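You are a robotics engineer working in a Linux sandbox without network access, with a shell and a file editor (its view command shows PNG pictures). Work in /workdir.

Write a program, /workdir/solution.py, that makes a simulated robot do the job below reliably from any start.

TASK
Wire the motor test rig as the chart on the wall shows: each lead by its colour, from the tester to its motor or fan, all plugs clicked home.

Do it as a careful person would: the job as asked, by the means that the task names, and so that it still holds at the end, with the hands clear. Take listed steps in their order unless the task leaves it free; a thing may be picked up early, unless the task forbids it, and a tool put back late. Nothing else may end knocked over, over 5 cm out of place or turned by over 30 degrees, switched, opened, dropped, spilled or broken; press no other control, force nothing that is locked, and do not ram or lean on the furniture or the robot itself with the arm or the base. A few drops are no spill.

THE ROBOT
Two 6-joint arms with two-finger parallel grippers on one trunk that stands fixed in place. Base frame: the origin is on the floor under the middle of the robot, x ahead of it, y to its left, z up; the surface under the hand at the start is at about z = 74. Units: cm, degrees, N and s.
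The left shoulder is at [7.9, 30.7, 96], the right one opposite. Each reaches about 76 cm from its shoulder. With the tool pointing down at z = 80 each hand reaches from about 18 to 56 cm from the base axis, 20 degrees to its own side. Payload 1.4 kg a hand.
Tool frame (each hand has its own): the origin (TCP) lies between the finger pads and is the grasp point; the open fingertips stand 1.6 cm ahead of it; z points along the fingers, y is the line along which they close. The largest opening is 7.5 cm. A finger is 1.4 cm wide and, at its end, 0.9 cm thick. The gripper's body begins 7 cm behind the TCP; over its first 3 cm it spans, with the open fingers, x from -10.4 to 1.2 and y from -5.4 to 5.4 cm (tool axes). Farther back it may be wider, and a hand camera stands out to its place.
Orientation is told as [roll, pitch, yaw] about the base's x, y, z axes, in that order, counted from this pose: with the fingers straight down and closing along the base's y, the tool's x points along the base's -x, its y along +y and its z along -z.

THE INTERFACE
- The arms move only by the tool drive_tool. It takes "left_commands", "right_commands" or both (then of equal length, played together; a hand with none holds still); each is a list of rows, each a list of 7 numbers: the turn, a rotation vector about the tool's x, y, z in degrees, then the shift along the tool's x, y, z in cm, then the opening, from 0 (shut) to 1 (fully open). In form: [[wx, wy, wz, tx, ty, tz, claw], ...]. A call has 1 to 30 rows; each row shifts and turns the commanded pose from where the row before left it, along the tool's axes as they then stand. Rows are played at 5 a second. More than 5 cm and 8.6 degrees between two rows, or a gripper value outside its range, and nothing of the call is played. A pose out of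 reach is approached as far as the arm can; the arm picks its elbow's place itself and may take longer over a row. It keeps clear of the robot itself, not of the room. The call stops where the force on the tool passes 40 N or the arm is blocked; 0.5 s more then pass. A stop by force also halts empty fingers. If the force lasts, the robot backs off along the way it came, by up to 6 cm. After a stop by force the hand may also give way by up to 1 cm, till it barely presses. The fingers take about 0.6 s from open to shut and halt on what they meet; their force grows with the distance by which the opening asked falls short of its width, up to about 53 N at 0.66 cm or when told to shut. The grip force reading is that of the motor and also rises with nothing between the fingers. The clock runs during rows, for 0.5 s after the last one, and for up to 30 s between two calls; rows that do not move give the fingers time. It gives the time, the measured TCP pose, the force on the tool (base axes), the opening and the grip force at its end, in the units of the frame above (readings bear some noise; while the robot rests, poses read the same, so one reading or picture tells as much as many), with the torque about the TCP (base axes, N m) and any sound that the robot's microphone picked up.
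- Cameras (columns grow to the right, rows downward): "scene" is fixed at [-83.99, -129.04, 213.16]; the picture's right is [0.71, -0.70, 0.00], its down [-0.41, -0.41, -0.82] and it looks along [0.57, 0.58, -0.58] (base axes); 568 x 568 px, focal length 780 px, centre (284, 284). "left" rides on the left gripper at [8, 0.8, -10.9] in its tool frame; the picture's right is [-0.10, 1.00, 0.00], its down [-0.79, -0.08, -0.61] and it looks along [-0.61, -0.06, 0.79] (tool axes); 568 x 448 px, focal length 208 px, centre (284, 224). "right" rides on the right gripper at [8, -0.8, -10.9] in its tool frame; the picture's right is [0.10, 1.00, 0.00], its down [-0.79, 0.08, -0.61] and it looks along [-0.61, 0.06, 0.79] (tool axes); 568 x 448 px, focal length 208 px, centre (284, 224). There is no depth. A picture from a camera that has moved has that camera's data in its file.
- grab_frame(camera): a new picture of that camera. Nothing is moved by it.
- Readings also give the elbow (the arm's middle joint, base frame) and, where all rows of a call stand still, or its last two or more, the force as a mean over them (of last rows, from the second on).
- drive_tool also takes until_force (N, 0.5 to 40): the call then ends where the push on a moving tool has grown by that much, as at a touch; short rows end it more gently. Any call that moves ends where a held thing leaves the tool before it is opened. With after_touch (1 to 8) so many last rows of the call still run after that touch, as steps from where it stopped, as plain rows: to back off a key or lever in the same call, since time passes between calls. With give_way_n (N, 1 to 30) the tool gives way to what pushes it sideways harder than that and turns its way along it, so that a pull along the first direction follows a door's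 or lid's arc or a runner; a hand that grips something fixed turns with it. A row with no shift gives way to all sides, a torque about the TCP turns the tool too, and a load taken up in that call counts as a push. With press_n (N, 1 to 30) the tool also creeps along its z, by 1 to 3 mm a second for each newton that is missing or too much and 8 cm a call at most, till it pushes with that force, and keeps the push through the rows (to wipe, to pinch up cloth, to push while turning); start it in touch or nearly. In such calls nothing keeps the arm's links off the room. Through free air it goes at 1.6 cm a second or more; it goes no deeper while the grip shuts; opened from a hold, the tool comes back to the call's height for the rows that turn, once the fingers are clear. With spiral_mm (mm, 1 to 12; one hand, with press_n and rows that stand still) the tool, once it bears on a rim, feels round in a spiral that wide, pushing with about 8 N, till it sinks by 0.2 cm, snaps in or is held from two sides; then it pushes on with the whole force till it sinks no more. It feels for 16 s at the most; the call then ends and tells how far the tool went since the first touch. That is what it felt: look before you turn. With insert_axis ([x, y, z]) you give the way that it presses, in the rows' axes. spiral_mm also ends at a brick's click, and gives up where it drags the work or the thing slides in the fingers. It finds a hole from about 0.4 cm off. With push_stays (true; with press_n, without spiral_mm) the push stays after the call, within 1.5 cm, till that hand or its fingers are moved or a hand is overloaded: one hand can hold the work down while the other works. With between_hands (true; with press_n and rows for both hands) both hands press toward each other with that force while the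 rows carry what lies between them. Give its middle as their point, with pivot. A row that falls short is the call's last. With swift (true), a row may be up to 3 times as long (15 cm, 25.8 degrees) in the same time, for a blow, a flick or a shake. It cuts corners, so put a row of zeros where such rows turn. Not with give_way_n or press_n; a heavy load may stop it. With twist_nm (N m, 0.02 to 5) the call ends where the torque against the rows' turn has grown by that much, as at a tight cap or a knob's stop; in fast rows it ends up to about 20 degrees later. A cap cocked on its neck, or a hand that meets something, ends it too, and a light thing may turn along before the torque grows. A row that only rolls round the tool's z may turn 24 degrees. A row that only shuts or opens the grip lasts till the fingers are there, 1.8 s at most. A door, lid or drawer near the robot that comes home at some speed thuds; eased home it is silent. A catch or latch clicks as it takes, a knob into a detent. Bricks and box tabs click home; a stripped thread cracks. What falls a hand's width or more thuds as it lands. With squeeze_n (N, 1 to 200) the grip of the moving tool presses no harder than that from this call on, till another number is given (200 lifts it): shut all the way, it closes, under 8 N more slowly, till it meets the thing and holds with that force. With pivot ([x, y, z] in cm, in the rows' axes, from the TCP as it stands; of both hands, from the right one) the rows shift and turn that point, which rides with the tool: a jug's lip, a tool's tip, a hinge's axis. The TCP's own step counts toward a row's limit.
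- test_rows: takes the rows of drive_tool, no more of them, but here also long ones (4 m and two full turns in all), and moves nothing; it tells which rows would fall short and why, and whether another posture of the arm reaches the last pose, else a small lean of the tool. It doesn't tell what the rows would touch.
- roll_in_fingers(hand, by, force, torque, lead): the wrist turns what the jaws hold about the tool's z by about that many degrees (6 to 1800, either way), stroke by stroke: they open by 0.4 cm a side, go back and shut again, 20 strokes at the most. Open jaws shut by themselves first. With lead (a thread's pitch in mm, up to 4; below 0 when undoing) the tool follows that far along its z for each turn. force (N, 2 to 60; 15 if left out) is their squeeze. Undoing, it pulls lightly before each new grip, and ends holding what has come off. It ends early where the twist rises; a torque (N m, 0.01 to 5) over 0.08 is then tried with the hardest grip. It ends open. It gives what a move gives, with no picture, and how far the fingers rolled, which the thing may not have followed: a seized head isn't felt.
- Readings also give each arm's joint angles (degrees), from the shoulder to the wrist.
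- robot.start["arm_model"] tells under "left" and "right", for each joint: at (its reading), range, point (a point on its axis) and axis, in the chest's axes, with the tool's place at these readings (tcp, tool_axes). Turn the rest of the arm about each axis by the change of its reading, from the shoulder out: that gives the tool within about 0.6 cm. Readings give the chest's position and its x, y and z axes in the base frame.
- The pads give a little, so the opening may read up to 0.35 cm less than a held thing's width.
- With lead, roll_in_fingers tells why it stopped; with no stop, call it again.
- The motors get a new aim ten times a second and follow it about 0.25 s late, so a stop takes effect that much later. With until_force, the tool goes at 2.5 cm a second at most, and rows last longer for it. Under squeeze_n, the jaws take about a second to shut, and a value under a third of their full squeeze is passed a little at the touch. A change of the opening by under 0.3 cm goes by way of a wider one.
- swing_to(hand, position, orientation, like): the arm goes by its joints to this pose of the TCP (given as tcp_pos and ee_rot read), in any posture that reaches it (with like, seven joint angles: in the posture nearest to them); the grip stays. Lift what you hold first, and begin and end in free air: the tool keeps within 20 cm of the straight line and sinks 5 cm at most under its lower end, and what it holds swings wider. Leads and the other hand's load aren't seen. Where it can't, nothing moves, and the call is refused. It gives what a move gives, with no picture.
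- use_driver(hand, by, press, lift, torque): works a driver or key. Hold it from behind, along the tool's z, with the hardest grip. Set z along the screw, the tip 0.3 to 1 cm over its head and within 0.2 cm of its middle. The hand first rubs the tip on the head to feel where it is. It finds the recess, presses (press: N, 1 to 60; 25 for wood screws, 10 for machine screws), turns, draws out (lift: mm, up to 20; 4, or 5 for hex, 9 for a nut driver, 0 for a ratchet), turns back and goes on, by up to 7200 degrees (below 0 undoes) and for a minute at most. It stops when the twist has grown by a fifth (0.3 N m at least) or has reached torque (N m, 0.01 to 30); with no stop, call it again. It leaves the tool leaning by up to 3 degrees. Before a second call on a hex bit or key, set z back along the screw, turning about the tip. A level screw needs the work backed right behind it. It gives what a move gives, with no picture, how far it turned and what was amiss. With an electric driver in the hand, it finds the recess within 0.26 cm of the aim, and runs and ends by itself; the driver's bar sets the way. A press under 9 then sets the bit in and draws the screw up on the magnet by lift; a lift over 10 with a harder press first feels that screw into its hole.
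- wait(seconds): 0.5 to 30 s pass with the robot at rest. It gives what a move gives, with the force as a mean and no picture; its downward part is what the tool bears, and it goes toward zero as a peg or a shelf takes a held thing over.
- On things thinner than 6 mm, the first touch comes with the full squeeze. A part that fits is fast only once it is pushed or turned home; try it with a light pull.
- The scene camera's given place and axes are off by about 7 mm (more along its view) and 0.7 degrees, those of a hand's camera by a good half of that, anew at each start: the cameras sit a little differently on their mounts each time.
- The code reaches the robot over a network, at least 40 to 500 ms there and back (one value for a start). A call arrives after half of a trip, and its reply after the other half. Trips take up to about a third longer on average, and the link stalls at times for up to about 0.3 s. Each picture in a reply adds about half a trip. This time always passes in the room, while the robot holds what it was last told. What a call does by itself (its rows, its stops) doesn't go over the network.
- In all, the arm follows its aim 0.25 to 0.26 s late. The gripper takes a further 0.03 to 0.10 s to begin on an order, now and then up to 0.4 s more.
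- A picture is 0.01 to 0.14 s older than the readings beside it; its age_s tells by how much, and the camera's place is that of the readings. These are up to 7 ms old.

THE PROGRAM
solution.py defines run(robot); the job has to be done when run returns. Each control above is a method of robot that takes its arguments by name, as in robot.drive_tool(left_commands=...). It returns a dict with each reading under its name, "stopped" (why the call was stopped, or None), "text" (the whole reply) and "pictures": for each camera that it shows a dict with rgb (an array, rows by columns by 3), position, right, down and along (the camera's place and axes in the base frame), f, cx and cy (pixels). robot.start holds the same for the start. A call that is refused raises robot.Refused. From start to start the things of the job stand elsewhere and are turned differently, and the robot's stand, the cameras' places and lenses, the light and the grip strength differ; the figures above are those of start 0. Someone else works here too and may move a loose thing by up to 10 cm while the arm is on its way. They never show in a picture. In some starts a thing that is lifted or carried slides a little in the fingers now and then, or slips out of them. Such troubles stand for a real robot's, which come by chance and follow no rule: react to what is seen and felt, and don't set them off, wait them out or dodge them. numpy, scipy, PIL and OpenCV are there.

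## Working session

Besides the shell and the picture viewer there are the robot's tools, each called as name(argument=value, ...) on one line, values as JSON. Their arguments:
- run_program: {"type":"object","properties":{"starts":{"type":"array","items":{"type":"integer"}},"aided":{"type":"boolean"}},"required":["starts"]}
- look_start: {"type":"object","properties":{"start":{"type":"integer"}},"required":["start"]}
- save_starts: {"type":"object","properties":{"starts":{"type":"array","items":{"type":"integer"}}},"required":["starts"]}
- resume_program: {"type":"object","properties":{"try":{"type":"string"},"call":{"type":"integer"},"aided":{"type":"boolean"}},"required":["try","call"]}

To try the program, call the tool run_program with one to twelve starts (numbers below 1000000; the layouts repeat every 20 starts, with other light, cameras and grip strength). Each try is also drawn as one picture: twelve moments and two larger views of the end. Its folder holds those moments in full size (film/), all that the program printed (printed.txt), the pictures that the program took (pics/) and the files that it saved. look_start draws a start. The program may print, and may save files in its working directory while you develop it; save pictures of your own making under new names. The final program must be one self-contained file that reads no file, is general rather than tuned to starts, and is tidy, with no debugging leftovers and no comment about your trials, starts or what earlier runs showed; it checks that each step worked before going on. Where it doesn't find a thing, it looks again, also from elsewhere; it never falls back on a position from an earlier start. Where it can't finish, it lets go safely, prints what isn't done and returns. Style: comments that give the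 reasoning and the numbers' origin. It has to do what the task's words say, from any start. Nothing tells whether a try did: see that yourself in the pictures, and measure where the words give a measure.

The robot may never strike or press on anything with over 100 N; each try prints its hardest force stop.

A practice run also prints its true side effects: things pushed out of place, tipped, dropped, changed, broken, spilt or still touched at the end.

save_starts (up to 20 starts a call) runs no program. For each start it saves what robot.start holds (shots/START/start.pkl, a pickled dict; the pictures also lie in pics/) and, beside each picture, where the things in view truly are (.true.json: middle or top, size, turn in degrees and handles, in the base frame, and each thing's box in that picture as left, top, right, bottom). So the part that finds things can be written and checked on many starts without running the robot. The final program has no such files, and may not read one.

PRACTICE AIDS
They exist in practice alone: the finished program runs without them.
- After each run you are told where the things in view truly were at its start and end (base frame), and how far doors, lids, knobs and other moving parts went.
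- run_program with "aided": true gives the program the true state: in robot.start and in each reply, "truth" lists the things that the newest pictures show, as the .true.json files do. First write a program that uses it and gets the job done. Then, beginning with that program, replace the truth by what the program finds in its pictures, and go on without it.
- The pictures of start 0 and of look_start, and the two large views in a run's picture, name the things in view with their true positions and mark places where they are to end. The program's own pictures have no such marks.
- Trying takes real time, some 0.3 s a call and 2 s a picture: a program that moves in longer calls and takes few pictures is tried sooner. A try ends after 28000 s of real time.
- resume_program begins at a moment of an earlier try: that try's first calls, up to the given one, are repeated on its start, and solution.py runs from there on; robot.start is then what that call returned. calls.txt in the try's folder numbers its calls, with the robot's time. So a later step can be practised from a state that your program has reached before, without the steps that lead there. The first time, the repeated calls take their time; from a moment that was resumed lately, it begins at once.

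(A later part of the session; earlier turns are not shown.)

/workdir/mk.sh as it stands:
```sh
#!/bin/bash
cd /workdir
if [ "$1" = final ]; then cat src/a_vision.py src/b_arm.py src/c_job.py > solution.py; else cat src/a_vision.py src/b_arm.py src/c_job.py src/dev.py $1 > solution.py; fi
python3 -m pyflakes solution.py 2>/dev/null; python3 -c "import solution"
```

run_program(starts=[1,2,4], aided=true)

```text
start 1: the program crashed; ended at 21 s after 16 calls; force stops 0; side effects: none; picture: runs/012_start1/film.png
truly, at the start (base frame, cm): red lead middle [28.4, -16.9, 74.3]; red plug middle [35.8, -8.8, 74.6], turned -57.0 degrees; red plug middle [38.7, -13.2, 74.6], turned -57.0 degrees; green lead middle [33.8, 22.2, 74.4]; green plug middle [42.7, 28.9, 74.6], turned -63.0 degrees; green plug middle [44.1, 24.6, 74.6], turned -66.0 degrees; blue lead middle [35.1, -15.3, 74.5]; blue plug middle [45.2, -11.8, 74.6], turned -84.0 degrees; blue plug middle [45.7, -16.9, 74.6], turned -84.0 degrees; yellow lead middle [34.4, 16.2, 74.4]; yellow plug middle [44.9, 19.4, 74.6], turned -84.0 degrees; yellow plug middle [45.3, 14.3, 74.6], turned -87.0 degrees; white lead middle [31.6, -5.4, 74.3]; white plug middle [38.6, 3.0, 74.6], turned -54.0 degrees; white plug middle [41.7, -1.2, 74.6], turned -54.0 degrees
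truly, at the end (base frame, cm): red lead middle [28.4, -16.9, 74.3]; red plug middle [35.8, -8.8, 74.6], turned -57.0 degrees; red plug middle [38.7, -13.2, 74.6], turned -57.0 degrees; green lead middle [33.8, 22.2, 74.4]; green plug middle [42.7, 28.9, 74.6], turned -63.0 degrees; green plug middle [44.1, 24.6, 74.6], turned -66.0 degrees; blue lead middle [35.1, -15.3, 74.5]; blue plug middle [45.2, -11.8, 74.6], turned -84.0 degrees; blue plug middle [45.7, -16.9, 74.6], turned -84.0 degrees; yellow lead middle [34.4, 16.2, 74.4]; yellow plug middle [44.9, 19.4, 74.6], turned -84.0 degrees; yellow plug middle [45.3, 14.3, 74.6], turned -87.0 degrees; white lead middle [31.6, -5.4, 74.3]; white plug middle [38.6, 3.0, 74.6], turned -54.0 degrees; white plug middle [41.7, -1.2, 74.6], turned -54.0 degrees; folded orange t-shirt middle [19.1, -56.6, 77.1], turned -89.0 degrees
  #4 calibrate -> (True, array([-0.03, -0.19,  0.21, -0.05,  0.07, -0.19]))
   #6 look r ok tool [-17.71  -3.14  16.55] [ -0.7 -35.1   1.5] corr [-1.7  -1.09 -0.43] [-0.6 -0.2  0.9]
  #6 begin -> ({'X': 'red', 'Y': 'green', 'Z': 'blue', 'E': 'yellow', 'FAN': 'white'}, array([51.78,  0.69, 78.04, -0.96]))
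  #12 calibrate -> (True, array([0.09, 0.1 , 0.26, 0.31, 0.01, 0.08]))
   #14 look l ok tool [-19.29  14.02  12.84] [-1.5 -9.4  0.8] corr [ 0.23 -0.56 -0.15] [-1.5 -4.3  1.3]
rig [52.44  0.95 78.13 -0.06] real 30 cpu 8
Traceback (most recent call last):
  File "solution.py", line 1722, in run
    try: _run(Spy(robot))
         ~~~~^^^^^^^^^^^^
  File "solution.py", line 1626, in run
    job.run()
    ~~~~~~~^^
  File "solution.py", line 1592, in run
    self.survey(COLOURS, 5)
    ~~~~~~~~~~~^^^^^^^^^^^^
  File "solution.py", line 1673, in g
    r = f(self, *a, **k)
  File "solution.py", line 1254, in survey
    self.bench = Bench(views, sum(self.loose.values(), []))
                 ~~~~~^^^^^^^^^^^^^^^^^^^^^^^^^^^^^^^^^^^^^
  File "solution.py", line 634, in __init__
    hull = cv2.convexHull(np.array(self.cells(outline)[::-1], np.int32).T.copy())
                                   ~~~~~~~~~~^^^^^^^^^
  File "solution.py", line 643, in cells
    return tuple(cells.clip(0, np.subtract(self.seen.shape, 1)).T)
                                           ^^^^^^^^^
AttributeError: 'Bench' object has no attribute 'seen'

start 2: the program crashed; ended at 20 s after 14 calls; force stops 0; side effects: none; picture: runs/012_start2/film.png
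truly, at the start (base frame, cm): red lead middle [34.0, -12.3, 74.3]; red plug middle [44.4, -9.0, 74.6], turned -86.0 degrees; red plug middle [44.8, -14.2, 74.6], turned -86.0 degrees; green lead middle [33.7, 30.2, 74.3]; green plug middle [44.3, 27.5, 74.6], turned -118.0 degrees; green plug middle [41.8, 22.9, 74.6], turned -118.0 degrees; blue lead middle [27.3, -14.8, 74.4]; blue plug middle [37.4, -10.7, 74.6], turned -82.0 degrees; blue plug middle [38.3, -15.9, 74.6], turned -80.0 degrees; yellow lead middle [35.0, 7.4, 74.3]; yellow plug middle [44.5, 11.7, 74.6], turned -71.0 degrees; yellow plug middle [46.2, 6.8, 74.6], turned -71.0 degrees; white lead middle [30.5, 0.3, 74.3]; white plug middle [40.4, 4.9, 74.6], turned -79.0 degrees; white plug middle [41.4, -0.2, 74.6], turned -79.0 degrees
truly, at the end (base frame, cm): red lead middle [34.0, -12.3, 74.3]; red plug middle [44.4, -9.0, 74.6], turned -86.0 degrees; red plug middle [44.8, -14.2, 74.6], turned -86.0 degrees; green lead middle [33.7, 30.2, 74.3]; green plug middle [44.3, 27.5, 74.6], turned -118.0 degrees; green plug middle [41.8, 22.9, 74.6], turned -118.0 degrees; blue lead middle [27.3, -14.8, 74.4]; blue plug middle [37.4, -10.7, 74.6], turned -82.0 degrees; blue plug middle [38.3, -15.9, 74.6], turned -80.0 degrees; yellow lead middle [35.0, 7.4, 74.3]; yellow plug middle [44.5, 11.7, 74.6], turned -71.0 degrees; yellow plug middle [46.2, 6.8, 74.6], turned -71.0 degrees; white lead middle [30.5, 0.3, 74.3]; white plug middle [40.4, 4.9, 74.6], turned -79.0 degrees; white plug middle [41.4, -0.2, 74.6], turned -79.0 degrees; folded orange t-shirt middle [19.1, -56.6, 77.1], turned -89.0 degrees
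  #4 calibrate -> (True, array([-0.22,  0.31, -0.42,  0.29,  0.06,  0.12]))
   #6 look r ok tool [-17.64  -3.86  15.8 ] [  0.3 -34.2  -1.8] corr [-1.57 -1.86 -1.27] [ 0.3  0.5 -1.9]
  #6 begin -> ({'X': 'red', 'Y': 'green', 'Z': 'blue', 'E': 'yellow', 'FAN': 'white'}, array([51.51,  2.22, 78.11,  0.81]))
   #8 look r ok tool [-19.37 -17.47  12.95] [ 0.6 -4.2 -3.6] corr [0.48 0.32 0.97] [ 0.7  0.4 -0.9]
  #12 calibrate -> (True, array([-0.32,  0.34, -0.12,  0.04, -0.28, -0.13]))
   #14 look l ok tool [-19.05  15.93  12.46] [ 2.4 -0.9 -2.6] corr [-0.5   1.77 -0.54] [ 2.4  4.5 -1.8]
rig [50.29  2.09 78.08  1.25] real 30 cpu 9
Traceback (most recent call last):
  File "solution.py", line 1722, in run
    try: _run(Spy(robot))
         ~~~~^^^^^^^^^^^^
  File "solution.py", line 1626, in run
    job.run()
    ~~~~~~~^^
  File "solution.py", line 1592, in run
    self.survey(COLOURS, 5)
    ~~~~~~~~~~~^^^^^^^^^^^^
  File "solution.py", line 1673, in g
    r = f(self, *a, **k)
  File "solution.py", line 1254, in survey
    self.bench = Bench(views, sum(self.loose.values(), []))
                 ~~~~~^^^^^^^^^^^^^^^^^^^^^^^^^^^^^^^^^^^^^
  File "solution.py", line 634, in __init__
    hull = cv2.convexHull(np.array(self.cells(outline)[::-1], np.int32).T.copy())
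                                   ~~~~~~~~~~^^^^^^^^^
  File "solution.py", line 643, in cells
    return tuple(cells.clip(0, np.subtract(self.seen.shape, 1)).T)
                                           ^^^^^^^^^
AttributeError: 'Bench' object has no attribute 'seen'

start 4: the program crashed; ended at 21 s after 14 calls; force stops 0; side effects: none; picture: runs/012_start4/film.png
truly, at the start (base frame, cm): red lead middle [36.3, -16.4, 74.3]; red plug middle [45.4, -10.4, 74.6], turned -71.0 degrees; red plug middle [47.2, -15.2, 74.6], turned -70.0 degrees; green lead middle [35.2, 25.8, 74.4]; green plug middle [45.1, 30.3, 74.6], turned -80.0 degrees; green plug middle [46.1, 25.2, 74.6], turned -80.0 degrees; blue lead middle [27.7, -19.6, 74.4]; blue plug middle [38.3, -16.2, 74.6], turned -82.0 degrees; blue plug middle [38.3, -21.1, 74.6], turned -85.0 degrees; yellow lead middle [35.7, 17.9, 74.3]; yellow plug middle [46.2, 14.8, 74.6], turned -120.0 degrees; yellow plug middle [43.6, 10.3, 74.6], turned -120.0 degrees; white lead middle [34.8, 7.6, 74.3]; white plug middle [45.4, 5.0, 74.6], turned -117.0 degrees; white plug middle [43.0, 0.4, 74.6], turned -117.0 degrees
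truly, at the end (base frame, cm): red lead middle [36.3, -16.4, 74.3]; red plug middle [45.4, -10.4, 74.6], turned -71.0 degrees; red plug middle [47.2, -15.2, 74.6], turned -70.0 degrees; green lead middle [35.2, 25.8, 74.4]; green plug middle [45.1, 30.3, 74.6], turned -80.0 degrees; green plug middle [46.1, 25.2, 74.6], turned -80.0 degrees; blue lead middle [27.7, -19.6, 74.4]; blue plug middle [38.3, -16.2, 74.6], turned -82.0 degrees; blue plug middle [38.3, -21.1, 74.6], turned -85.0 degrees; yellow lead middle [35.7, 17.9, 74.3]; yellow plug middle [46.2, 14.8, 74.6], turned -120.0 degrees; yellow plug middle [43.6, 10.3, 74.6], turned -120.0 degrees; white lead middle [34.8, 7.6, 74.3]; white plug middle [45.4, 5.0, 74.6], turned -117.0 degrees; white plug middle [43.0, 0.4, 74.6], turned -117.0 degrees; folded orange t-shirt middle [19.0, -56.6, 77.1], turned -89.0 degrees
  #4 calibrate -> (True, array([-0.  ,  0.26, -0.27,  0.4 , -0.08, -0.1 ]))
   #6 look r ok tool [-17.34  -3.73  16.16] [ -0.9 -34.6  -1.6] corr [-1.28 -1.75 -0.93] [-0.5  0.3 -2.1]
  #6 begin -> ({'X': 'red', 'Y': 'green', 'Z': 'blue', 'E': 'yellow', 'FAN': 'white'}, array([51.12,  2.09, 78.07,  1.51]))
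   #8 look r ok tool [-19.02 -17.53  12.93] [-0.4 -4.5 -3.2] corr [0.47 0.16 0.59] [-0.1  0.3 -0.9]
  #12 calibrate -> (True, array([ 0.05, -0.16, -0.22,  0.14, -0.14, -0.13]))
   #14 look l ok tool [-19.18  15.34  12.68] [ 0.6 -4.   3.6] corr [-0.64  0.77 -0.31] [0.5 1.  4.2]
rig [50.95  1.03 78.07 -0.17] real 28 cpu 9
Traceback (most recent call last):
  File "solution.py", line 1722, in run
    try: _run(Spy(robot))
         ~~~~^^^^^^^^^^^^
  File "solution.py", line 1626, in run
    job.run()
    ~~~~~~~^^
  File "solution.py", line 1592, in run
    self.survey(COLOURS, 5)
    ~~~~~~~~~~~^^^^^^^^^^^^
  File "solution.py", line 1673, in g
    r = f(self, *a, **k)
  File "solution.py", line 1254, in survey
    self.bench = Bench(views, sum(self.loose.values(), []))
                 ~~~~~^^^^^^^^^^^^^^^^^^^^^^^^^^^^^^^^^^^^^
  File "solution.py", line 634, in __init__
    hull = cv2.convexHull(np.array(self.cells(outline)[::-1], np.int32).T.copy())
                                   ~~~~~~~~~~^^^^^^^^^
  File "solution.py", line 643, in cells
    return tuple(cells.clip(0, np.subtract(self.seen.shape, 1)).T)
                                           ^^^^^^^^^
AttributeError: 'Bench' object has no attribute 'seen'
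```

```bash
cd /workdir && sed -i 's/np.subtract(self.seen.shape, 1)).T)/np.subtract(self.PLACES.shape[:2], 1)).T)/' src/a_vision.py && sed -i '/raised = {self.chart\[socket\[1\]\] for socket in self.filled}$/d' src/c_job.py && ./mk.sh
```

```text
(no output)
```

run_program(starts=[1,2,4], aided=true)

```text
start 1: the program ran to its end; ended at 2211 s after 1285 calls; force stops 4, the hardest at 47 N; side effects: none; picture: runs/013_start1/film.png
truly, at the start (base frame, cm): red lead middle [28.4, -16.9, 74.3]; red plug middle [35.8, -8.8, 74.6], turned -57.0 degrees; red plug middle [38.7, -13.2, 74.6], turned -57.0 degrees; green lead middle [33.8, 22.2, 74.4]; green plug middle [42.7, 28.9, 74.6], turned -63.0 degrees; green plug middle [44.1, 24.6, 74.6], turned -66.0 degrees; blue lead middle [35.1, -15.3, 74.5]; blue plug middle [45.2, -11.8, 74.6], turned -84.0 degrees; blue plug middle [45.7, -16.9, 74.6], turned -84.0 degrees; yellow lead middle [34.4, 16.2, 74.4]; yellow plug middle [44.9, 19.4, 74.6], turned -84.0 degrees; yellow plug middle [45.3, 14.3, 74.6], turned -87.0 degrees; white lead middle [31.6, -5.4, 74.3]; white plug middle [38.6, 3.0, 74.6], turned -54.0 degrees; white plug middle [41.7, -1.2, 74.6], turned -54.0 degrees
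truly, at the end (base frame, cm): red lead middle [39.8, 16.0, 76.3]; red plug middle [49.7, 23.5, 78.1], turned -88.0 degrees; red plug middle [49.8, 8.6, 78.0], turned -90.0 degrees; green lead middle [40.5, -1.4, 76.8]; green plug middle [49.8, 4.9, 78.0], turned 90.0 degrees; green plug middle [34.8, -1.6, 74.9], turned -168.0 degrees; blue lead middle [41.9, -6.5, 75.7]; blue plug middle [49.6, -13.2, 77.9], turned -100.0 degrees; blue plug middle [49.7, 1.1, 77.8], turned -84.0 degrees; yellow lead middle [43.4, -8.2, 77.1]; yellow plug middle [49.7, -19.7, 78.0], turned -99.0 degrees; yellow plug middle [49.8, -2.5, 77.9], turned -89.0 degrees; white lead middle [42.2, -16.3, 75.8]; white plug middle [49.8, -26.3, 77.9], turned -95.0 degrees; white plug middle [49.8, -6.3, 77.9], turned -86.0 degrees; folded orange t-shirt middle [19.1, -56.6, 77.1], turned -89.0 degrees
yaw 92 tilt 90
  #1211 pick -> held [-0.02  0.    0.19] [ 0.  -0.1  0. ] width 1.45
  #1212 arc -> top 11 end [-4.1  3.7  2. ] [0. 0. 0.]
  #1214 check_hold -> held [-0.   -0.08  0.2 ] [ 0.1 -0.5 -1.1] plug [-4.13  3.74  1.53] [ 1.4 -0.7 -1.3] TRUE [46.8, 5.0, 79.5] yaw 179 tilt 92
  #1216 check_hold -> held [-0.01 -0.07  0.17] [ 0.5 -0.3 -0.7] plug [-3.15  3.72 -0.03] [0.3 0.2 0.2] TRUE [47.8, 5.0, 77.9] yaw 180 tilt 91
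  #1218 check_hold -> held [-0.   -0.08  0.18] [ 0.3 -0.5 -1.1] plug [-2.5   3.62  0.08] [-0.2 -0.1 -0.3] TRUE [48.4, 4.9, 78.0] yaw 180 tilt 92
   #1220  the left tool went since the first touch: [0.67, 0.01, 0.09] | heard: snap | stopped in row 8 (left hand): it sank and bears again, or is held from two sides; the commanded pose is now the measured one
  #1220 press -> True tip [ 0.9   3.67 -0.04]
   #1228 look l ok tool [-18.58  29.89  12.59] [ 0.7 -4.8  1.1] corr [ 0.39 -0.22  0.04] [-0.1 -0.4  0.2]
  #1235 survey -> 6 views 
#1236 t2124 tug <right green [-8.41 -4.21 -3.45] [ 0.   0.  -1.2] s0.00 lean 10 back 0.3 turn 0> [-7.    0.15  0.  ]
   #1239  stopped in row 3 (right hand): the force on the tool changed by as much as was asked; the commanded pose now lies on the row's line, as far along as the tool got
   #1241  heard: thud
  #1243 tug -> 2.41
  #1256 survey -> 6 views 
#1257 t2160 tug <left green [-11.58  -3.27  -3.45] [ 0.   0.  -4.5] s0.00 lean 10 back 0.3 turn 0> [-6.98  0.54  0.  ]
  #1264 tug -> 2.43
  #1275 survey -> 5 views g(-16,-3,107 SIDE s0.1)
  #1275 plan -> (None, {('yellow', 'blue'), ('blue', 'green'), ('green', 'yellow')})
#1275 t2189 inspect
  #1278 seated -> (('load', 'X'), True, True, [(0.01, 0.5, 0.94), (-0.68, 0.31, 0.74)])
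  #1280 seated -> (('tester', 'FAN'), True, True, [(-0.19, 0.68, 0.92), (-0.18, 0.66, 0.92)])
  #1280 seated -> (('tester', 'Y'), True, True, [(0.01, 0.55, 0.98), (-0.56, 0.38, 0.85)])
  #1280 seated -> (('tester', 'E'), True, True, [(-0.18, 0.69, 0.95), (-0.19, 0.7, 0.95)])
  #1280 seated -> (('tester', 'Z'), True, True, [(-0.18, 0.51, 0.9), (-0.42, 0.51, 0.88)])
  #1280 seated -> (('tester', 'X'), True, True, [(0.02, 0.66, 0.95), (-0.54, 0.45, 0.77)])
  #1283 seated -> (('load', 'FAN'), True, True, [(-0.18, 0.5, 0.85), (-0.35, 0.39, 0.78)])
  #1283 seated -> (('load', 'E'), True, True, [(-0.07, 0.36, 0.84), (-0.31, 0.33, 0.81)])
  #1283 seated -> (('load', 'Z'), True, True, [(-0.22, 0.35, 0.94), (-0.47, 0.3, 0.93)])
Not plugged in: load Y
rig [52.33  0.41 77.86 -0.67] real 2618 cpu 712

start 2: the program ran to its end; ended at 1332 s after 834 calls; force stops 5, the hardest at 53 N; side effects: none; picture: runs/013_start2/film.png
truly, at the start (base frame, cm): red lead middle [34.0, -12.3, 74.3]; red plug middle [44.4, -9.0, 74.6], turned -86.0 degrees; red plug middle [44.8, -14.2, 74.6], turned -86.0 degrees; green lead middle [33.7, 30.2, 74.3]; green plug middle [44.3, 27.5, 74.6], turned -118.0 degrees; green plug middle [41.8, 22.9, 74.6], turned -118.0 degrees; blue lead middle [27.3, -14.8, 74.4]; blue plug middle [37.4, -10.7, 74.6], turned -82.0 degrees; blue plug middle [38.3, -15.9, 74.6], turned -80.0 degrees; yellow lead middle [35.0, 7.4, 74.3]; yellow plug middle [44.5, 11.7, 74.6], turned -71.0 degrees; yellow plug middle [46.2, 6.8, 74.6], turned -71.0 degrees; white lead middle [30.5, 0.3, 74.3]; white plug middle [40.4, 4.9, 74.6], turned -79.0 degrees; white plug middle [41.4, -0.2, 74.6], turned -79.0 degrees
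truly, at the end (base frame, cm): red lead middle [41.0, 16.0, 76.2]; red plug middle [49.8, 8.8, 78.0], turned -96.0 degrees; red plug middle [49.7, 23.3, 77.9], turned -82.0 degrees; green lead middle [37.1, 13.4, 75.7]; green plug middle [49.7, 15.9, 77.9], turned -86.0 degrees; green plug middle [40.7, 7.1, 74.9], turned -117.0 degrees; blue lead middle [41.3, -6.2, 76.3]; blue plug middle [49.9, -13.5, 78.0], turned -90.0 degrees; blue plug middle [49.8, 1.2, 78.0], turned -89.0 degrees; yellow lead middle [41.3, -11.4, 76.8]; yellow plug middle [49.8, -2.5, 78.1], turned -90.0 degrees; yellow plug middle [49.6, -20.0, 78.0], turned -90.0 degrees; white lead middle [42.4, -16.0, 76.3]; white plug middle [49.8, -26.3, 78.0], turned -96.0 degrees; white plug middle [49.8, -6.3, 78.1], turned -87.0 degrees; folded orange t-shirt middle [19.1, -56.6, 77.1], turned -89.0 degrees
   #795 follow green [-12.13   7.91  -3.12] [  1.2  19.6 -44.7] s0.69 share 0.97 rel [ 0.48 -0.09  1.53] TRUE [38.8, 9.4, 74.9] yaw -46 tilt 71
  #797 pick -> held [-0.03  0.   -0.25] [ 0.  19.5  0. ] width 1.44
  #798 arc -> top 10 end [-12.    3.9  -3.2] [ 0.2 18.9 -0. ]
  #805 survey -> 1 views g(-10,6,-40 s0.4)
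#807 t1279 tug <right green [-18.19  11.11  -3.45] [ 0.  0. 88.] s0.00 lean 30 back 0.7 turn 0> [0.25 7.   0.  ]
   #809 look r NOT LOCATED tool [-17.29  10.43  -0.14] [ -2.6 -29.8  88.5] corr [ 0.19 -0.   -0.18] [-0.  -0.4 -0.3]
   #810  stopped in row 3 (right hand): the force on the tool changed by as much as was asked; the commanded pose now lies on the row's line, as far along as the tool got
green lead: the fingers didn't close on the cable alone
  #815 survey -> 1 views g(-10,7,-36 s0.5)
  #815 plan -> (('green', None), {('green', 'red'), ('yellow', 'white'), ('yellow', 'blue')})
#816 t1293 tug <right green [-18.53  15.29  -3.45] [ 0.   0.  53.7] s0.00 lean 30 back 0.7 turn 0> [4.14 5.64 0.  ]
   #818 look r NOT LOCATED tool [-18.74  14.59   0.17] [  0.5 -29.8  53.6] corr [0.19 0.03 0.06] [0.5 0.5 0.3]
   #819  stopped in row 3 (right hand): the force on the tool changed by as much as was asked; the commanded pose now lies on the row's line, as far along as the tool got
green lead: the fingers didn't close on the cable alone
  #824 survey -> 1 views g(-10,6,-33 s0.5)
  #824 plan -> (None, {('green', 'red'), ('yellow', 'white'), ('yellow', 'blue')})
#824 t1310 inspect
  #827 seated -> (('load', 'X'), True, True, [(-0.13, 0.39, 0.87), (-0.61, 0.31, 0.76)])
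  #827 seated -> (('load', 'Y'), True, True, [(-0.16, 0.55, 0.98), (-0.24, 0.51, 0.98)])
  #829 seated -> (('tester', 'Z'), True, True, [(0.02, 0.58, 0.97), (-0.52, 0.38, 0.84)])
  #829 seated -> (('tester', 'X'), True, True, [(-0.06, 0.57, 0.97), (-0.64, 0.24, 0.79)])
  #829 seated -> (('tester', 'FAN'), True, True, [(-0.01, 0.55, 0.94), (-0.36, 0.39, 0.82)])
  #829 seated -> (('tester', 'E'), True, True, [(0.06, 0.58, 0.96), (-0.3, 0.37, 0.86)])
   #832 look r ok tool [ -2.92 -19.56   9.16] [  0.8 -19.5   0.6] corr [-0.04  0.28  0.39] [ 0.7 -0.1  0.6]
  #832 seated -> (('load', 'FAN'), True, True, [(-0.06, 0.73, 0.94), (-0.61, 0.43, 0.75)])
  #832 seated -> (('load', 'Z'), True, True, [(-0.01, 0.63, 0.95), (-0.18, 0.5, 0.92)])
  #832 seated -> (('load', 'E'), True, True, [(-0.26, 0.56, 0.93), (-0.28, 0.68, 0.93)])
Not plugged in: tester Y
rig [49.78  2.83 78.54  2.17] real 1505 cpu 352

start 4: the program ran to its end; ended at 1203 s after 776 calls; force stops 9, the hardest at 61 N; side effects: none; picture: runs/013_start4/film.png
truly, at the start (base frame, cm): red lead middle [36.3, -16.4, 74.3]; red plug middle [45.4, -10.4, 74.6], turned -71.0 degrees; red plug middle [47.2, -15.2, 74.6], turned -70.0 degrees; green lead middle [35.2, 25.8, 74.4]; green plug middle [45.1, 30.3, 74.6], turned -80.0 degrees; green plug middle [46.1, 25.2, 74.6], turned -80.0 degrees; blue lead middle [27.7, -19.6, 74.4]; blue plug middle [38.3, -16.2, 74.6], turned -82.0 degrees; blue plug middle [38.3, -21.1, 74.6], turned -85.0 degrees; yellow lead middle [35.7, 17.9, 74.3]; yellow plug middle [46.2, 14.8, 74.6], turned -120.0 degrees; yellow plug middle [43.6, 10.3, 74.6], turned -120.0 degrees; white lead middle [34.8, 7.6, 74.3]; white plug middle [45.4, 5.0,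 74.6], turned -117.0 degrees; white plug middle [43.0, 0.4, 74.6], turned -117.0 degrees
truly, at the end (base frame, cm): red lead middle [39.8, 13.0, 75.8]; red plug middle [49.8, 8.6, 78.1], turned -90.0 degrees; red plug middle [41.5, 20.7, 74.9], turned 57.0 degrees; green lead middle [40.5, 9.6, 76.5]; green plug middle [49.8, 16.0, 78.0], turned -90.0 degrees; green plug middle [49.8, 4.9, 78.1], turned -90.0 degrees; blue lead middle [41.4, -6.2, 76.6]; blue plug middle [49.8, -13.4, 78.1], turned -92.0 degrees; blue plug middle [49.8, 1.2, 78.1], turned -89.0 degrees; yellow lead middle [41.2, -11.0, 76.4]; yellow plug middle [49.8, -2.5, 78.1], turned -90.0 degrees; yellow plug middle [49.8, -20.0, 78.0], turned -90.0 degrees; white lead middle [43.4, -16.6, 76.0]; white plug middle [49.8, -6.2, 78.0], turned -88.0 degrees; white plug middle [49.7, -26.5, 77.8], turned -88.0 degrees; folded orange t-shirt middle [19.0, -56.6, 77.1], turned -89.0 degrees
 89
  #741 check_hold -> held [ 0.03 -0.06  0.1 ] [ 0.4  0.3 -0.8] plug [-3.11  7.4  -0.1 ] [ 0.7 -0.2 -0.2] TRUE [48.0, 8.7, 77.9] yaw 1 tilt 90
  #743 check_hold -> held [ 0.03 -0.07  0.15] [-0.3  0.3 -0.9] plug [-2.59  7.34  0.08] [-0.4 -0.2 -0.2] TRUE [48.5, 8.6, 78.0] yaw 1 tilt 90
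   #745  the left tool went since the first touch: [0.64, 0.12, 0.19] | heard: snap | stopped in row 8 (left hand): it sank and bears again, or is held from two sides; the commanded pose is now the measured one
  #745 press -> True tip [ 0.64  7.37 -0.06]
  #749 survey -> 1 views r(-16,20,102 s0.6)
#750 t1151 shift <left red [-16.22  20.16  -3.54] [ -2.1   3.9 101.9] s0.58 lean 20 back 0.5 turn 180> 22.24
   #752 follow red [-16.29  19.88  -3.74] [ -1.2   2.8 102.6] s0.78 share 0.91 rel [ 1.09 -0.28  7.72] TRUE [34.6, 21.4, 74.6] yaw 102 tilt 90
   #754 look l NOT LOCATED tool [-16.35  20.41  -0.51] [  0.1 -20.1 -77.8] corr [-0.06  0.03 -0.01] [ 0.   0.2 -0.2]
   #754 follow red [-16.41  19.81  -3.63] [  1.4   2.  103. ] s0.73 share 0.87 rel [ 0.57 -0.19  3.12] TRUE [34.6, 21.4, 74.6] yaw 102 tilt 90
   #756 look l NOT LOCATED tool [-16.52  20.21  -1.99] [ -0.2 -20.1 -77.2] corr [-0.03  0.05 -0.01] [ 0.   0.1 -0.1]
   #756 follow red [-16.44  19.79  -3.62] [ -0.4   1.6 101.9] s0.67 share 0.86 rel [ 0.42 -0.01  1.63] TRUE [34.6, 21.4, 74.6] yaw 102 tilt 90
  #758 pick -> held [-0.11  0.   -0.29] [  0.   -0.1 180. ] width 1.44
  #759 arc -> top 16 end [-7.2 22.1 -3.2] [  -0.3    0.2 -100. ]
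  #767 survey -> 1 views r(-10,20,148 SIDE s0.4)
  #767 plan -> (None, {('red', 'green'), ('yellow', 'blue')})
#767 t1186 inspect
  #769 seated -> (('load', 'Y'), True, True, [(0.03, 0.59, 0.98), (-0.52, 0.33, 0.87)])
  #771 seated -> (('tester', 'FAN'), True, True, [(-0.06, 0.65, 0.94), (-0.06, 0.66, 0.94)])
  #771 seated -> (('tester', 'E'), True, True, [(0.04, 0.65, 0.93), (-0.15, 0.6, 0.89)])
  #771 seated -> (('tester', 'Y'), True, True, [(0.1, 0.64, 0.97), (-0.64, 0.44, 0.81)])
  #771 seated -> (('tester', 'X'), True, True, [(0.06, 0.67, 0.96), (-0.63, 0.44, 0.76)])
  #771 seated -> (('tester', 'Z'), True, True, [(0.03, 0.62, 0.94), (-0.49, 0.38, 0.8)])
  #774 seated -> (('load', 'Z'), True, True, [(0.01, 0.6, 0.87), (-0.55, 0.41, 0.71)])
  #774 seated -> (('load', 'E'), True, True, [(-0.12, 0.7, 0.95), (-0.16, 0.6, 0.93)])
  #774 seated -> (('load', 'FAN'), True, True, [(-0.33, 0.68, 0.88), (-0.34, 0.68, 0.88)])
Not plugged in: load X
rig [50.41  1.51 78.17  0.89] real 1376 cpu 332
```

```bash
cd /workdir; grep -E "^#|lead:|survey|plan|press|heard|fall short" runs/013_start2/printed.txt | grep -v "since the first" | cut -c1-210
```

```text
  #14 survey -> 2 views r(-6,-15,3 s0.6) r(-6,-10,4 s0.5) g(-7,26,-28 s0.6) g(-9,22,-28 s0.5) b(-14,-12,11 s0.6) b(-13,-17,10 s0.6) y(-6,10,26 s0.4) y(-5,6,29 s0.3) w(-11,4,11 s0.4) w(-10,-1,11 s0.4)
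  #14 plan -> (('green', 38), {('blue', 'red')})
#15 t20 shift <left green [-6.67 26.11 -3.43] [  0.4   0.1 -27.5] s0.61 lean 20 back 0.5 turn 0> 40.6
  #33 survey -> 2 views g(-10,24,-34 s0.6) g(-8,41,6 s0.4)
#34 t46 shift <left green [-10.4   24.26  -3.52] [  1.4  -1.8 -34. ] s0.57 lean 20 back 0.5 turn 0> 35.4
  #52 survey -> 2 views g(-8,40,15 s0.4) g(-9,35,11 s0.4)
  #62 survey -> 4 views r(-6,-16,5 s0.5) r(-6,-10,3 s0.5) g(-8,35,11 s0.4) g(-8,40,16 s0.4) b(-14,-12,8 s0.6) b(-13,-17,10 s0.6) y(-5,6,19 s0.5) y(-7,10,21 s0.3) w(-11,4,11 s0.6) w(-10,-1,11 s0.6)
  #62 plan -> (('yellow', 29), {('blue', 'red')})
#63 t89 shift <left yellow [-6.51 10.49 -3.41] [ 1.4 -1.8 21.3] s0.31 lean 20 back 0.5 turn 0> 31.6
  #79 survey -> 1 views y(-8,13,-33 s0.4) y(-6,31,11 s0.4)
#80 t116 shift <left yellow [-8.3  13.2  -3.39] [  2.4  -2.2 -33.3] s0.45 lean 20 back 0.5 turn 0> 26.4
  #96 survey -> 1 views y(-9,30,14 s0.5) y(-9,26,9 s0.5)
  #106 survey -> 4 views r(-6,-16,5 s0.6) r(-6,-10,3 s0.5) g(-8,40,16 s0.4) g(-9,35,11 s0.4) b(-13,-17,11 s0.6) b(-13,-12,10 s0.6) y(-8,26,10 s0.4) y(-9,31,14 s0.4) w(-10,-1,15 s0.6) w(-11,4,11 s0.4)
  #106 plan -> (('yellow', 29), {('blue', 'red'), ('yellow', 'blue')})
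yellow lead: it lies there already
  #116 survey -> 4 views r(-6,-16,4 s0.6) r(-6,-10,6 s0.6) g(-8,40,15 s0.4) g(-8,35,9 s0.4) b(-14,-12,8 s0.6) b(-13,-17,11 s0.6) y(-9,31,16 s0.4) y(-8,26,10 s0.4) w(-10,-1,13 s0.7) w(-11,4,10 SIDE s0.2)
  #116 plan -> (('blue', -34), {('blue', 'red')})
#118 t186 shift <right blue [-12.58 -17.36  -3.79] [-1.8 -1.9 10.8] s0.56 lean 20 back 0.5 turn 0> -36.6
  #136 survey -> 2 views b(-8,-36,-15 s0.6) b(-13,-15,58 s0.5)
#137 t211 shift <right blue [-12.75 -14.83  -3.58] [-6.   0.8 58. ] s0.54 lean 20 back 0.5 turn 0> -31.4
  #153 survey -> 1 views b(-9,-36,-14 s0.6) b(-9,-31,-4 s0.6)
  #165 survey -> 5 views r(-6,-16,9 s0.6) r(-6,-10,5 s0.5) g(-9,35,12 s0.5) g(-8,40,16 s0.4) b(-9,-31,-8 s0.7) b(-9,-36,-13 s0.6) y(-9,31,15 s0.5) y(-9,26,13 s0.4) w(-10,-1,11 s0.7) w(-11,4,12 s0.6)
  #165 plan -> (('red', None), set())
#166 t258 plug_in <right red [ -5.69 -15.57  -3.68] [-1.8 -2.   9.5] s0.61 lean 50.0 back 1.8 turn 0> ('tester', 'X')
  #183 press -> False tip [ 0.66  7.29 -0.04]
  #191 press -> False tip [ 0.71  7.22 -0.64]
red lead: the plug didn't click home
  #211 survey -> 5 views r(-6,7,22 s0.5) r(-7,-4,-44 s0.5) g(-8,40,16 s0.4) g(-9,35,10 s0.4) b(-9,-31,-8 s0.7) b(-9,-36,-16 s0.6) y(-9,31,14 s0.5) y(-8,26,9 s0.4) w(-11,4,12 s0.7) w(-10,-1,11 s0.4)
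  #211 plan -> (('red', None), {('red', 'white')})
#212 t345 plug_in <left red [-6.18  7.43 -3.66] [ 0.9  1.9 21.5] s0.51 lean 50.0 back 1.8 turn 0> ('load', 'X')
  #229 press -> True tip [ 1.12 22.26 -0.16]
  #233 survey -> 1 views r(-6,-2,-47 s0.5)
#234 t374 shift <left red [-5.67 -1.55 -3.75] [  2.7  -1.2 -47.3] s0.49 lean 40 back 0.9 turn 0> 7.41
  #250 survey -> 1 views r(-8,9,-59 SIDE s0.2)
#251 t398 shift <left red [-8.42  8.71 -3.24] [ 92.9  -0.2 -58.6] s0.25 lean 20 back 0.5 turn 0> 7.41
  #269 survey -> 2 views r(-6,7,-57 SIDE s0.6)
#270 t425 shift <left red [-6.39  6.61 -3.32] [ 94.2  -2.4 -56.8] s0.64 lean 20 back 0.5 turn 0> 7.41
  #292 survey -> 2 views r(-6,7,-55 SIDE s0.6)
#293 t454 shift <left red [-6.27  6.58 -3.4 ] [ 94.3  -2.3 -55.4] s0.64 lean 20 back 0.5 turn 0> 7.41
  #315 survey -> 2 views r(-7,7,-57 SIDE s0.6)
#316 t484 shift <left red [-6.53  6.63 -3.27] [ 94.4  -2.9 -57.2] s0.64 lean 20 back 0.5 turn 0> 7.41
  #334 survey -> 2 views r(-9,6,-67 SIDE s0.7)
#335 t511 shift <left red [-8.51  6.23 -3.33] [ 94.4  -2.1 -67.4] s0.69 lean 20 back 1.1 turn 0> 7.41
  #357 survey -> 2 views r(-7,7,-52 SIDE s0.6)
#358 t542 shift <left red [-6.8   6.59 -3.27] [ 94.5  -3.3 -51.8] s0.64 lean 20 back 0.5 turn 0> 7.41
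  #376 survey -> 2 views r(-6,7,-52 SIDE s0.6)
#377 t568 shift <left red [-6.4   7.04 -3.43] [ 94.4  -2.4 -52.4] s0.62 lean 20 back 0.5 turn 0> 7.41
  #393 survey -> 1 views r(-5,7,-62 s0.3)
#394 t593 plug_in <left red [-5.28  7.49 -3.84] [  2.5   0.8 -62.4] s0.34 lean 50.0 back 1.8 turn 0> ('tester', 'X')
  #411 press -> True tip [ 0.97  7.5  -0.25]
  #413 survey -> 0 views 
  #425 survey -> 5 views g(-8,40,15 s0.4) g(-8,35,11 s0.4) b(-9,-31,-8 s0.6) b(-9,-36,-16 s0.6) y(-9,31,15 s0.4) y(-8,26,10 s0.4) w(-10,-1,12 s0.7) w(-11,4,14 s0.6)
  #425 plan -> (('white', None), set())
#426 t638 plug_in <left white [-9.62 -1.35 -3.36] [-1.  -2.1 12.1] s0.69 lean 50.0 back 1.8 turn 0> ('tester', 'FAN')
  #443 press -> True tip [ 0.87 -7.34 -0.12]
  #447 survey -> 1 views w(-10,4,44 s0.6)
#449 t670 plug_in <right white [-9.51  3.79 -3.4 ] [-1.  -1.8 44.3] s0.58 lean 50.0 back 1.8 turn 0> ('load', 'FAN')
  #469 press -> True tip [  0.9  -27.84  -0.28]
  #471 survey -> 0 views 
  #479 survey -> 3 views g(-8,40,16 s0.4) g(-8,35,9 s0.3) b(-9,-36,-14 s0.7) b(-9,-31,-5 s0.6) y(-9,30,12 s0.5) y(-9,26,8 s0.4)
  #479 plan -> (('blue', None), set())
#480 t712 plug_in <right blue [ -8.88 -31.17  -3.41] [ 1.5 -1.7 -5. ] s0.60 lean 50.0 back 1.8 turn 0> ('load', 'Z')
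  #497 press -> True tip [  0.93 -14.76  -0.35]
  #501 survey -> 1 views b(-9,-34,-52 s0.7)
#502 t743 plug_in <right blue [ -9.12 -33.68  -3.3 ] [  1.5  -2.  -51.6] s0.66 lean 50.0 back 1.8 turn 0> ('tester', 'Z')
  #520 press -> True tip [ 0.57 -0.12 -0.09]
  #522 survey -> 0 views 
  #527 survey -> 2 views g(-9,35,10 s0.6) g(-8,40,16 s0.4) y(-9,30,12 s0.5) y(-9,26,8 s0.4)
  #527 plan -> (('yellow', None), set())
#528 t780 plug_in <left yellow [-9.3  30.47 -3.15] [-2.2 -1.4 11.9] s0.53 lean 50.0 back 1.8 turn 0> ('tester', 'E')
  #546 press -> False tip [ 0.52 -3.4  -0.38]
  #554 press -> True tip [ 0.55 -3.71 -0.13]
  #560 survey -> 2 views y(-11,20,68 SIDE s0.5)
#561 t838 shift <left yellow [-10.5   19.75  -2.84] [87.4 -1.7 68. ] s0.53 lean 20 back 0.5 turn 0> 9.75217080020731
  #579 survey -> 1 views y(-9,10,55 s0.5)
#581 t874 plug_in <right yellow [-9.08  9.89 -3.42] [-2.1 -1.7 55.3] s0.54 lean 50.0 back 1.8 turn 0> ('load', 'E')
  #599 press -> True tip [  0.66 -21.37  -0.46]
  #601 survey -> 0 views 
  #606 survey -> 2 views g(-9,35,11 s0.5) g(-8,41,16 s0.4)
  #606 plan -> (('green', None), set())
#607 t914 plug_in <left green [-8.39 40.5  -3.95] [-0.3 -1.1 15.9] s0.41 lean 50.0 back 1.8 turn 0> ('load', 'Y')
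  #628 press -> True tip [ 0.82 14.77 -0.78]
  #632 survey -> 1 views g(-11,28,71 s0.7)
#633 t949 plug_in <left green [-10.61  28.47  -3.26] [-2.6  0.2 71. ] s0.65 lean 50.0 back 1.8 turn 0> ('tester', 'Y')
  #651 press -> False tip [1.49 3.84 0.01]
  #659 press -> False tip [1.51 4.   0.06]
green lead: the plug didn't click home
  #668 survey -> 1 views g(-10,4,-49 s0.4)
  #668 plan -> (('green', None), {('green', 'red'), ('yellow', 'white'), ('blue', 'white'), ('yellow', 'blue')})
#669 t1031 plug_in <left green [-10.37   4.38  -3.92] [  0.7  10.  -48.6] s0.43 lean 50.0 back 1.8 turn 0> ('tester', 'Y')
green lead: the plug isn't where it was
  #673 survey -> 1 views g(-10,4,-49 s0.4)
  #673 plan -> (('green', None), {('green', 'red'), ('yellow', 'white'), ('blue', 'white'), ('yellow', 'blue')})
#674 t1041 plug_in <left green [-10.29   4.38  -4.07] [  0.6   8.8 -49. ] s0.44 lean 50.0 back 1.8 turn 0> ('tester', 'Y')
green lead: the plug isn't where it was
  #678 survey -> 1 views g(-10,4,-49 s0.4)
  #678 plan -> (('green', None), {('green', 'red'), ('yellow', 'white'), ('blue', 'white'), ('yellow', 'blue')})
#679 t1050 shift <left green [-10.25   4.37  -4.12] [  0.8   8.3 -49.5] s0.42 lean 0 back -0.4 turn 0> 3.7
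  #699 survey -> 1 views g(-10,5,-52 s0.4)
#700 t1078 shift <left green [-10.39   4.52  -4.2 ] [  1.1   8.2 -51.7] s0.40 lean 0 back -0.4 turn 0> 3.7
  #716 survey -> 1 views g(-10,5,-49 s0.4)
#717 t1104 plug_in <left green [-10.06   4.6   -4.14] [  0.9   8.6 -48.8] s0.38 lean 50.0 back 1.8 turn 0> ('tester', 'Y')
green lead: the plug isn't where it was
  #721 survey -> 1 views g(-10,5,-48 s0.4)
  #721 plan -> (('green', None), {('green', 'red'), ('yellow', 'white'), ('blue', 'white'), ('yellow', 'blue')})
#722 t1118 tug <left green [-12.8   10.4   -3.45] [  0.    0.  -87.3] s0.00 lean 30 back 0.7 turn 0> [-0.33  6.99  0.  ]
green lead: the fingers didn't close on the cable alone
  #730 survey -> 1 views g(-11,7,-53 s0.4)
  #730 plan -> (('green', None), {('green', 'red'), ('yellow', 'white'), ('blue', 'white'), ('yellow', 'blue')})
#731 t1137 plug_in <left green [-10.76   6.57  -4.1 ] [  0.6   8.5 -52.8] s0.44 lean 50.0 back 1.8 turn 0> ('tester', 'Y')
green lead: the plug isn't where it was
  #738 survey -> 2 views g(-11,7,-53 s0.4)
  #738 plan -> (('green', None), {('green', 'red'), ('yellow', 'white'), ('blue', 'white'), ('yellow', 'blue')})
#739 t1151 plug_in <left green [-10.75   6.58  -4.11] [  0.7   8.7 -52.6] s0.43 lean 50.0 back 1.8 turn 0> ('tester', 'Y')
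green lead: the plug isn't where it was
  #746 survey -> 2 views g(-11,7,-52 s0.4)
  #746 plan -> (('green', None), {('green', 'red'), ('yellow', 'white'), ('blue', 'white'), ('yellow', 'blue')})
#747 t1166 plug_in <left green [-10.76   6.57  -4.09] [  0.9   9.  -52.2] s0.45 lean 50.0 back 1.8 turn 0> ('tester', 'Y')
green lead: the plug isn't where it was
  #753 survey -> 2 views g(-11,7,-53 s0.4)
  #753 plan -> (('green', None), {('green', 'red'), ('yellow', 'white'), ('yellow', 'blue')})
#754 t1179 tug <left green [-13.18  10.9   -3.45] [  0.    0.  -86.6] s0.00 lean 10 back 0.3 turn 0> [-0.41  6.99  0.  ]
green lead: the fingers didn't close on the cable alone
  #764 survey -> 2 views g(-13,7,-64 s0.5)
  #764 plan -> (('green', None), {('green', 'red'), ('yellow', 'white'), ('blue', 'white'), ('yellow', 'blue')})
#765 t1200 plug_in <left green [-12.56   6.75  -3.9 ] [  1.1   8.1 -63.6] s0.48 lean 50.0 back 1.8 turn 0> ('tester', 'Y')
green lead: the plug isn't where it was
  #772 survey -> 2 views g(-13,7,-63 s0.5)
  #772 plan -> (('green', None), {('green', 'red'), ('yellow', 'white'), ('blue', 'white'), ('yellow', 'blue')})
#773 t1218 tug <left green [-15.78  17.53  -3.45] [ 0.   0.  26.1] s0.00 lean 30 back 0.7 turn 0> [6.29 3.08 0.  ]
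  #784 survey -> 2 views g(-12,8,-52 s0.5)
#785 t1242 shift <left green [-11.63   8.36  -4.  ] [  1.2   5.4 -52. ] s0.53 lean 0 back -0.4 turn 0> 3.7
  #805 survey -> 1 views g(-10,6,-40 s0.4)
#807 t1279 tug <right green [-18.19  11.11  -3.45] [ 0.  0. 88.] s0.00 lean 30 back 0.7 turn 0> [0.25 7.   0.  ]
green lead: the fingers didn't close on the cable alone
  #815 survey -> 1 views g(-10,7,-36 s0.5)
  #815 plan -> (('green', None), {('green', 'red'), ('yellow', 'white'), ('yellow', 'blue')})
#816 t1293 tug <right green [-18.53  15.29  -3.45] [ 0.   0.  53.7] s0.00 lean 30 back 0.7 turn 0> [4.14 5.64 0.  ]
green lead: the fingers didn't close on the cable alone
  #824 survey -> 1 views g(-10,6,-33 s0.5)
  #824 plan -> (None, {('green', 'red'), ('yellow', 'white'), ('yellow', 'blue')})
#824 t1310 inspect
```

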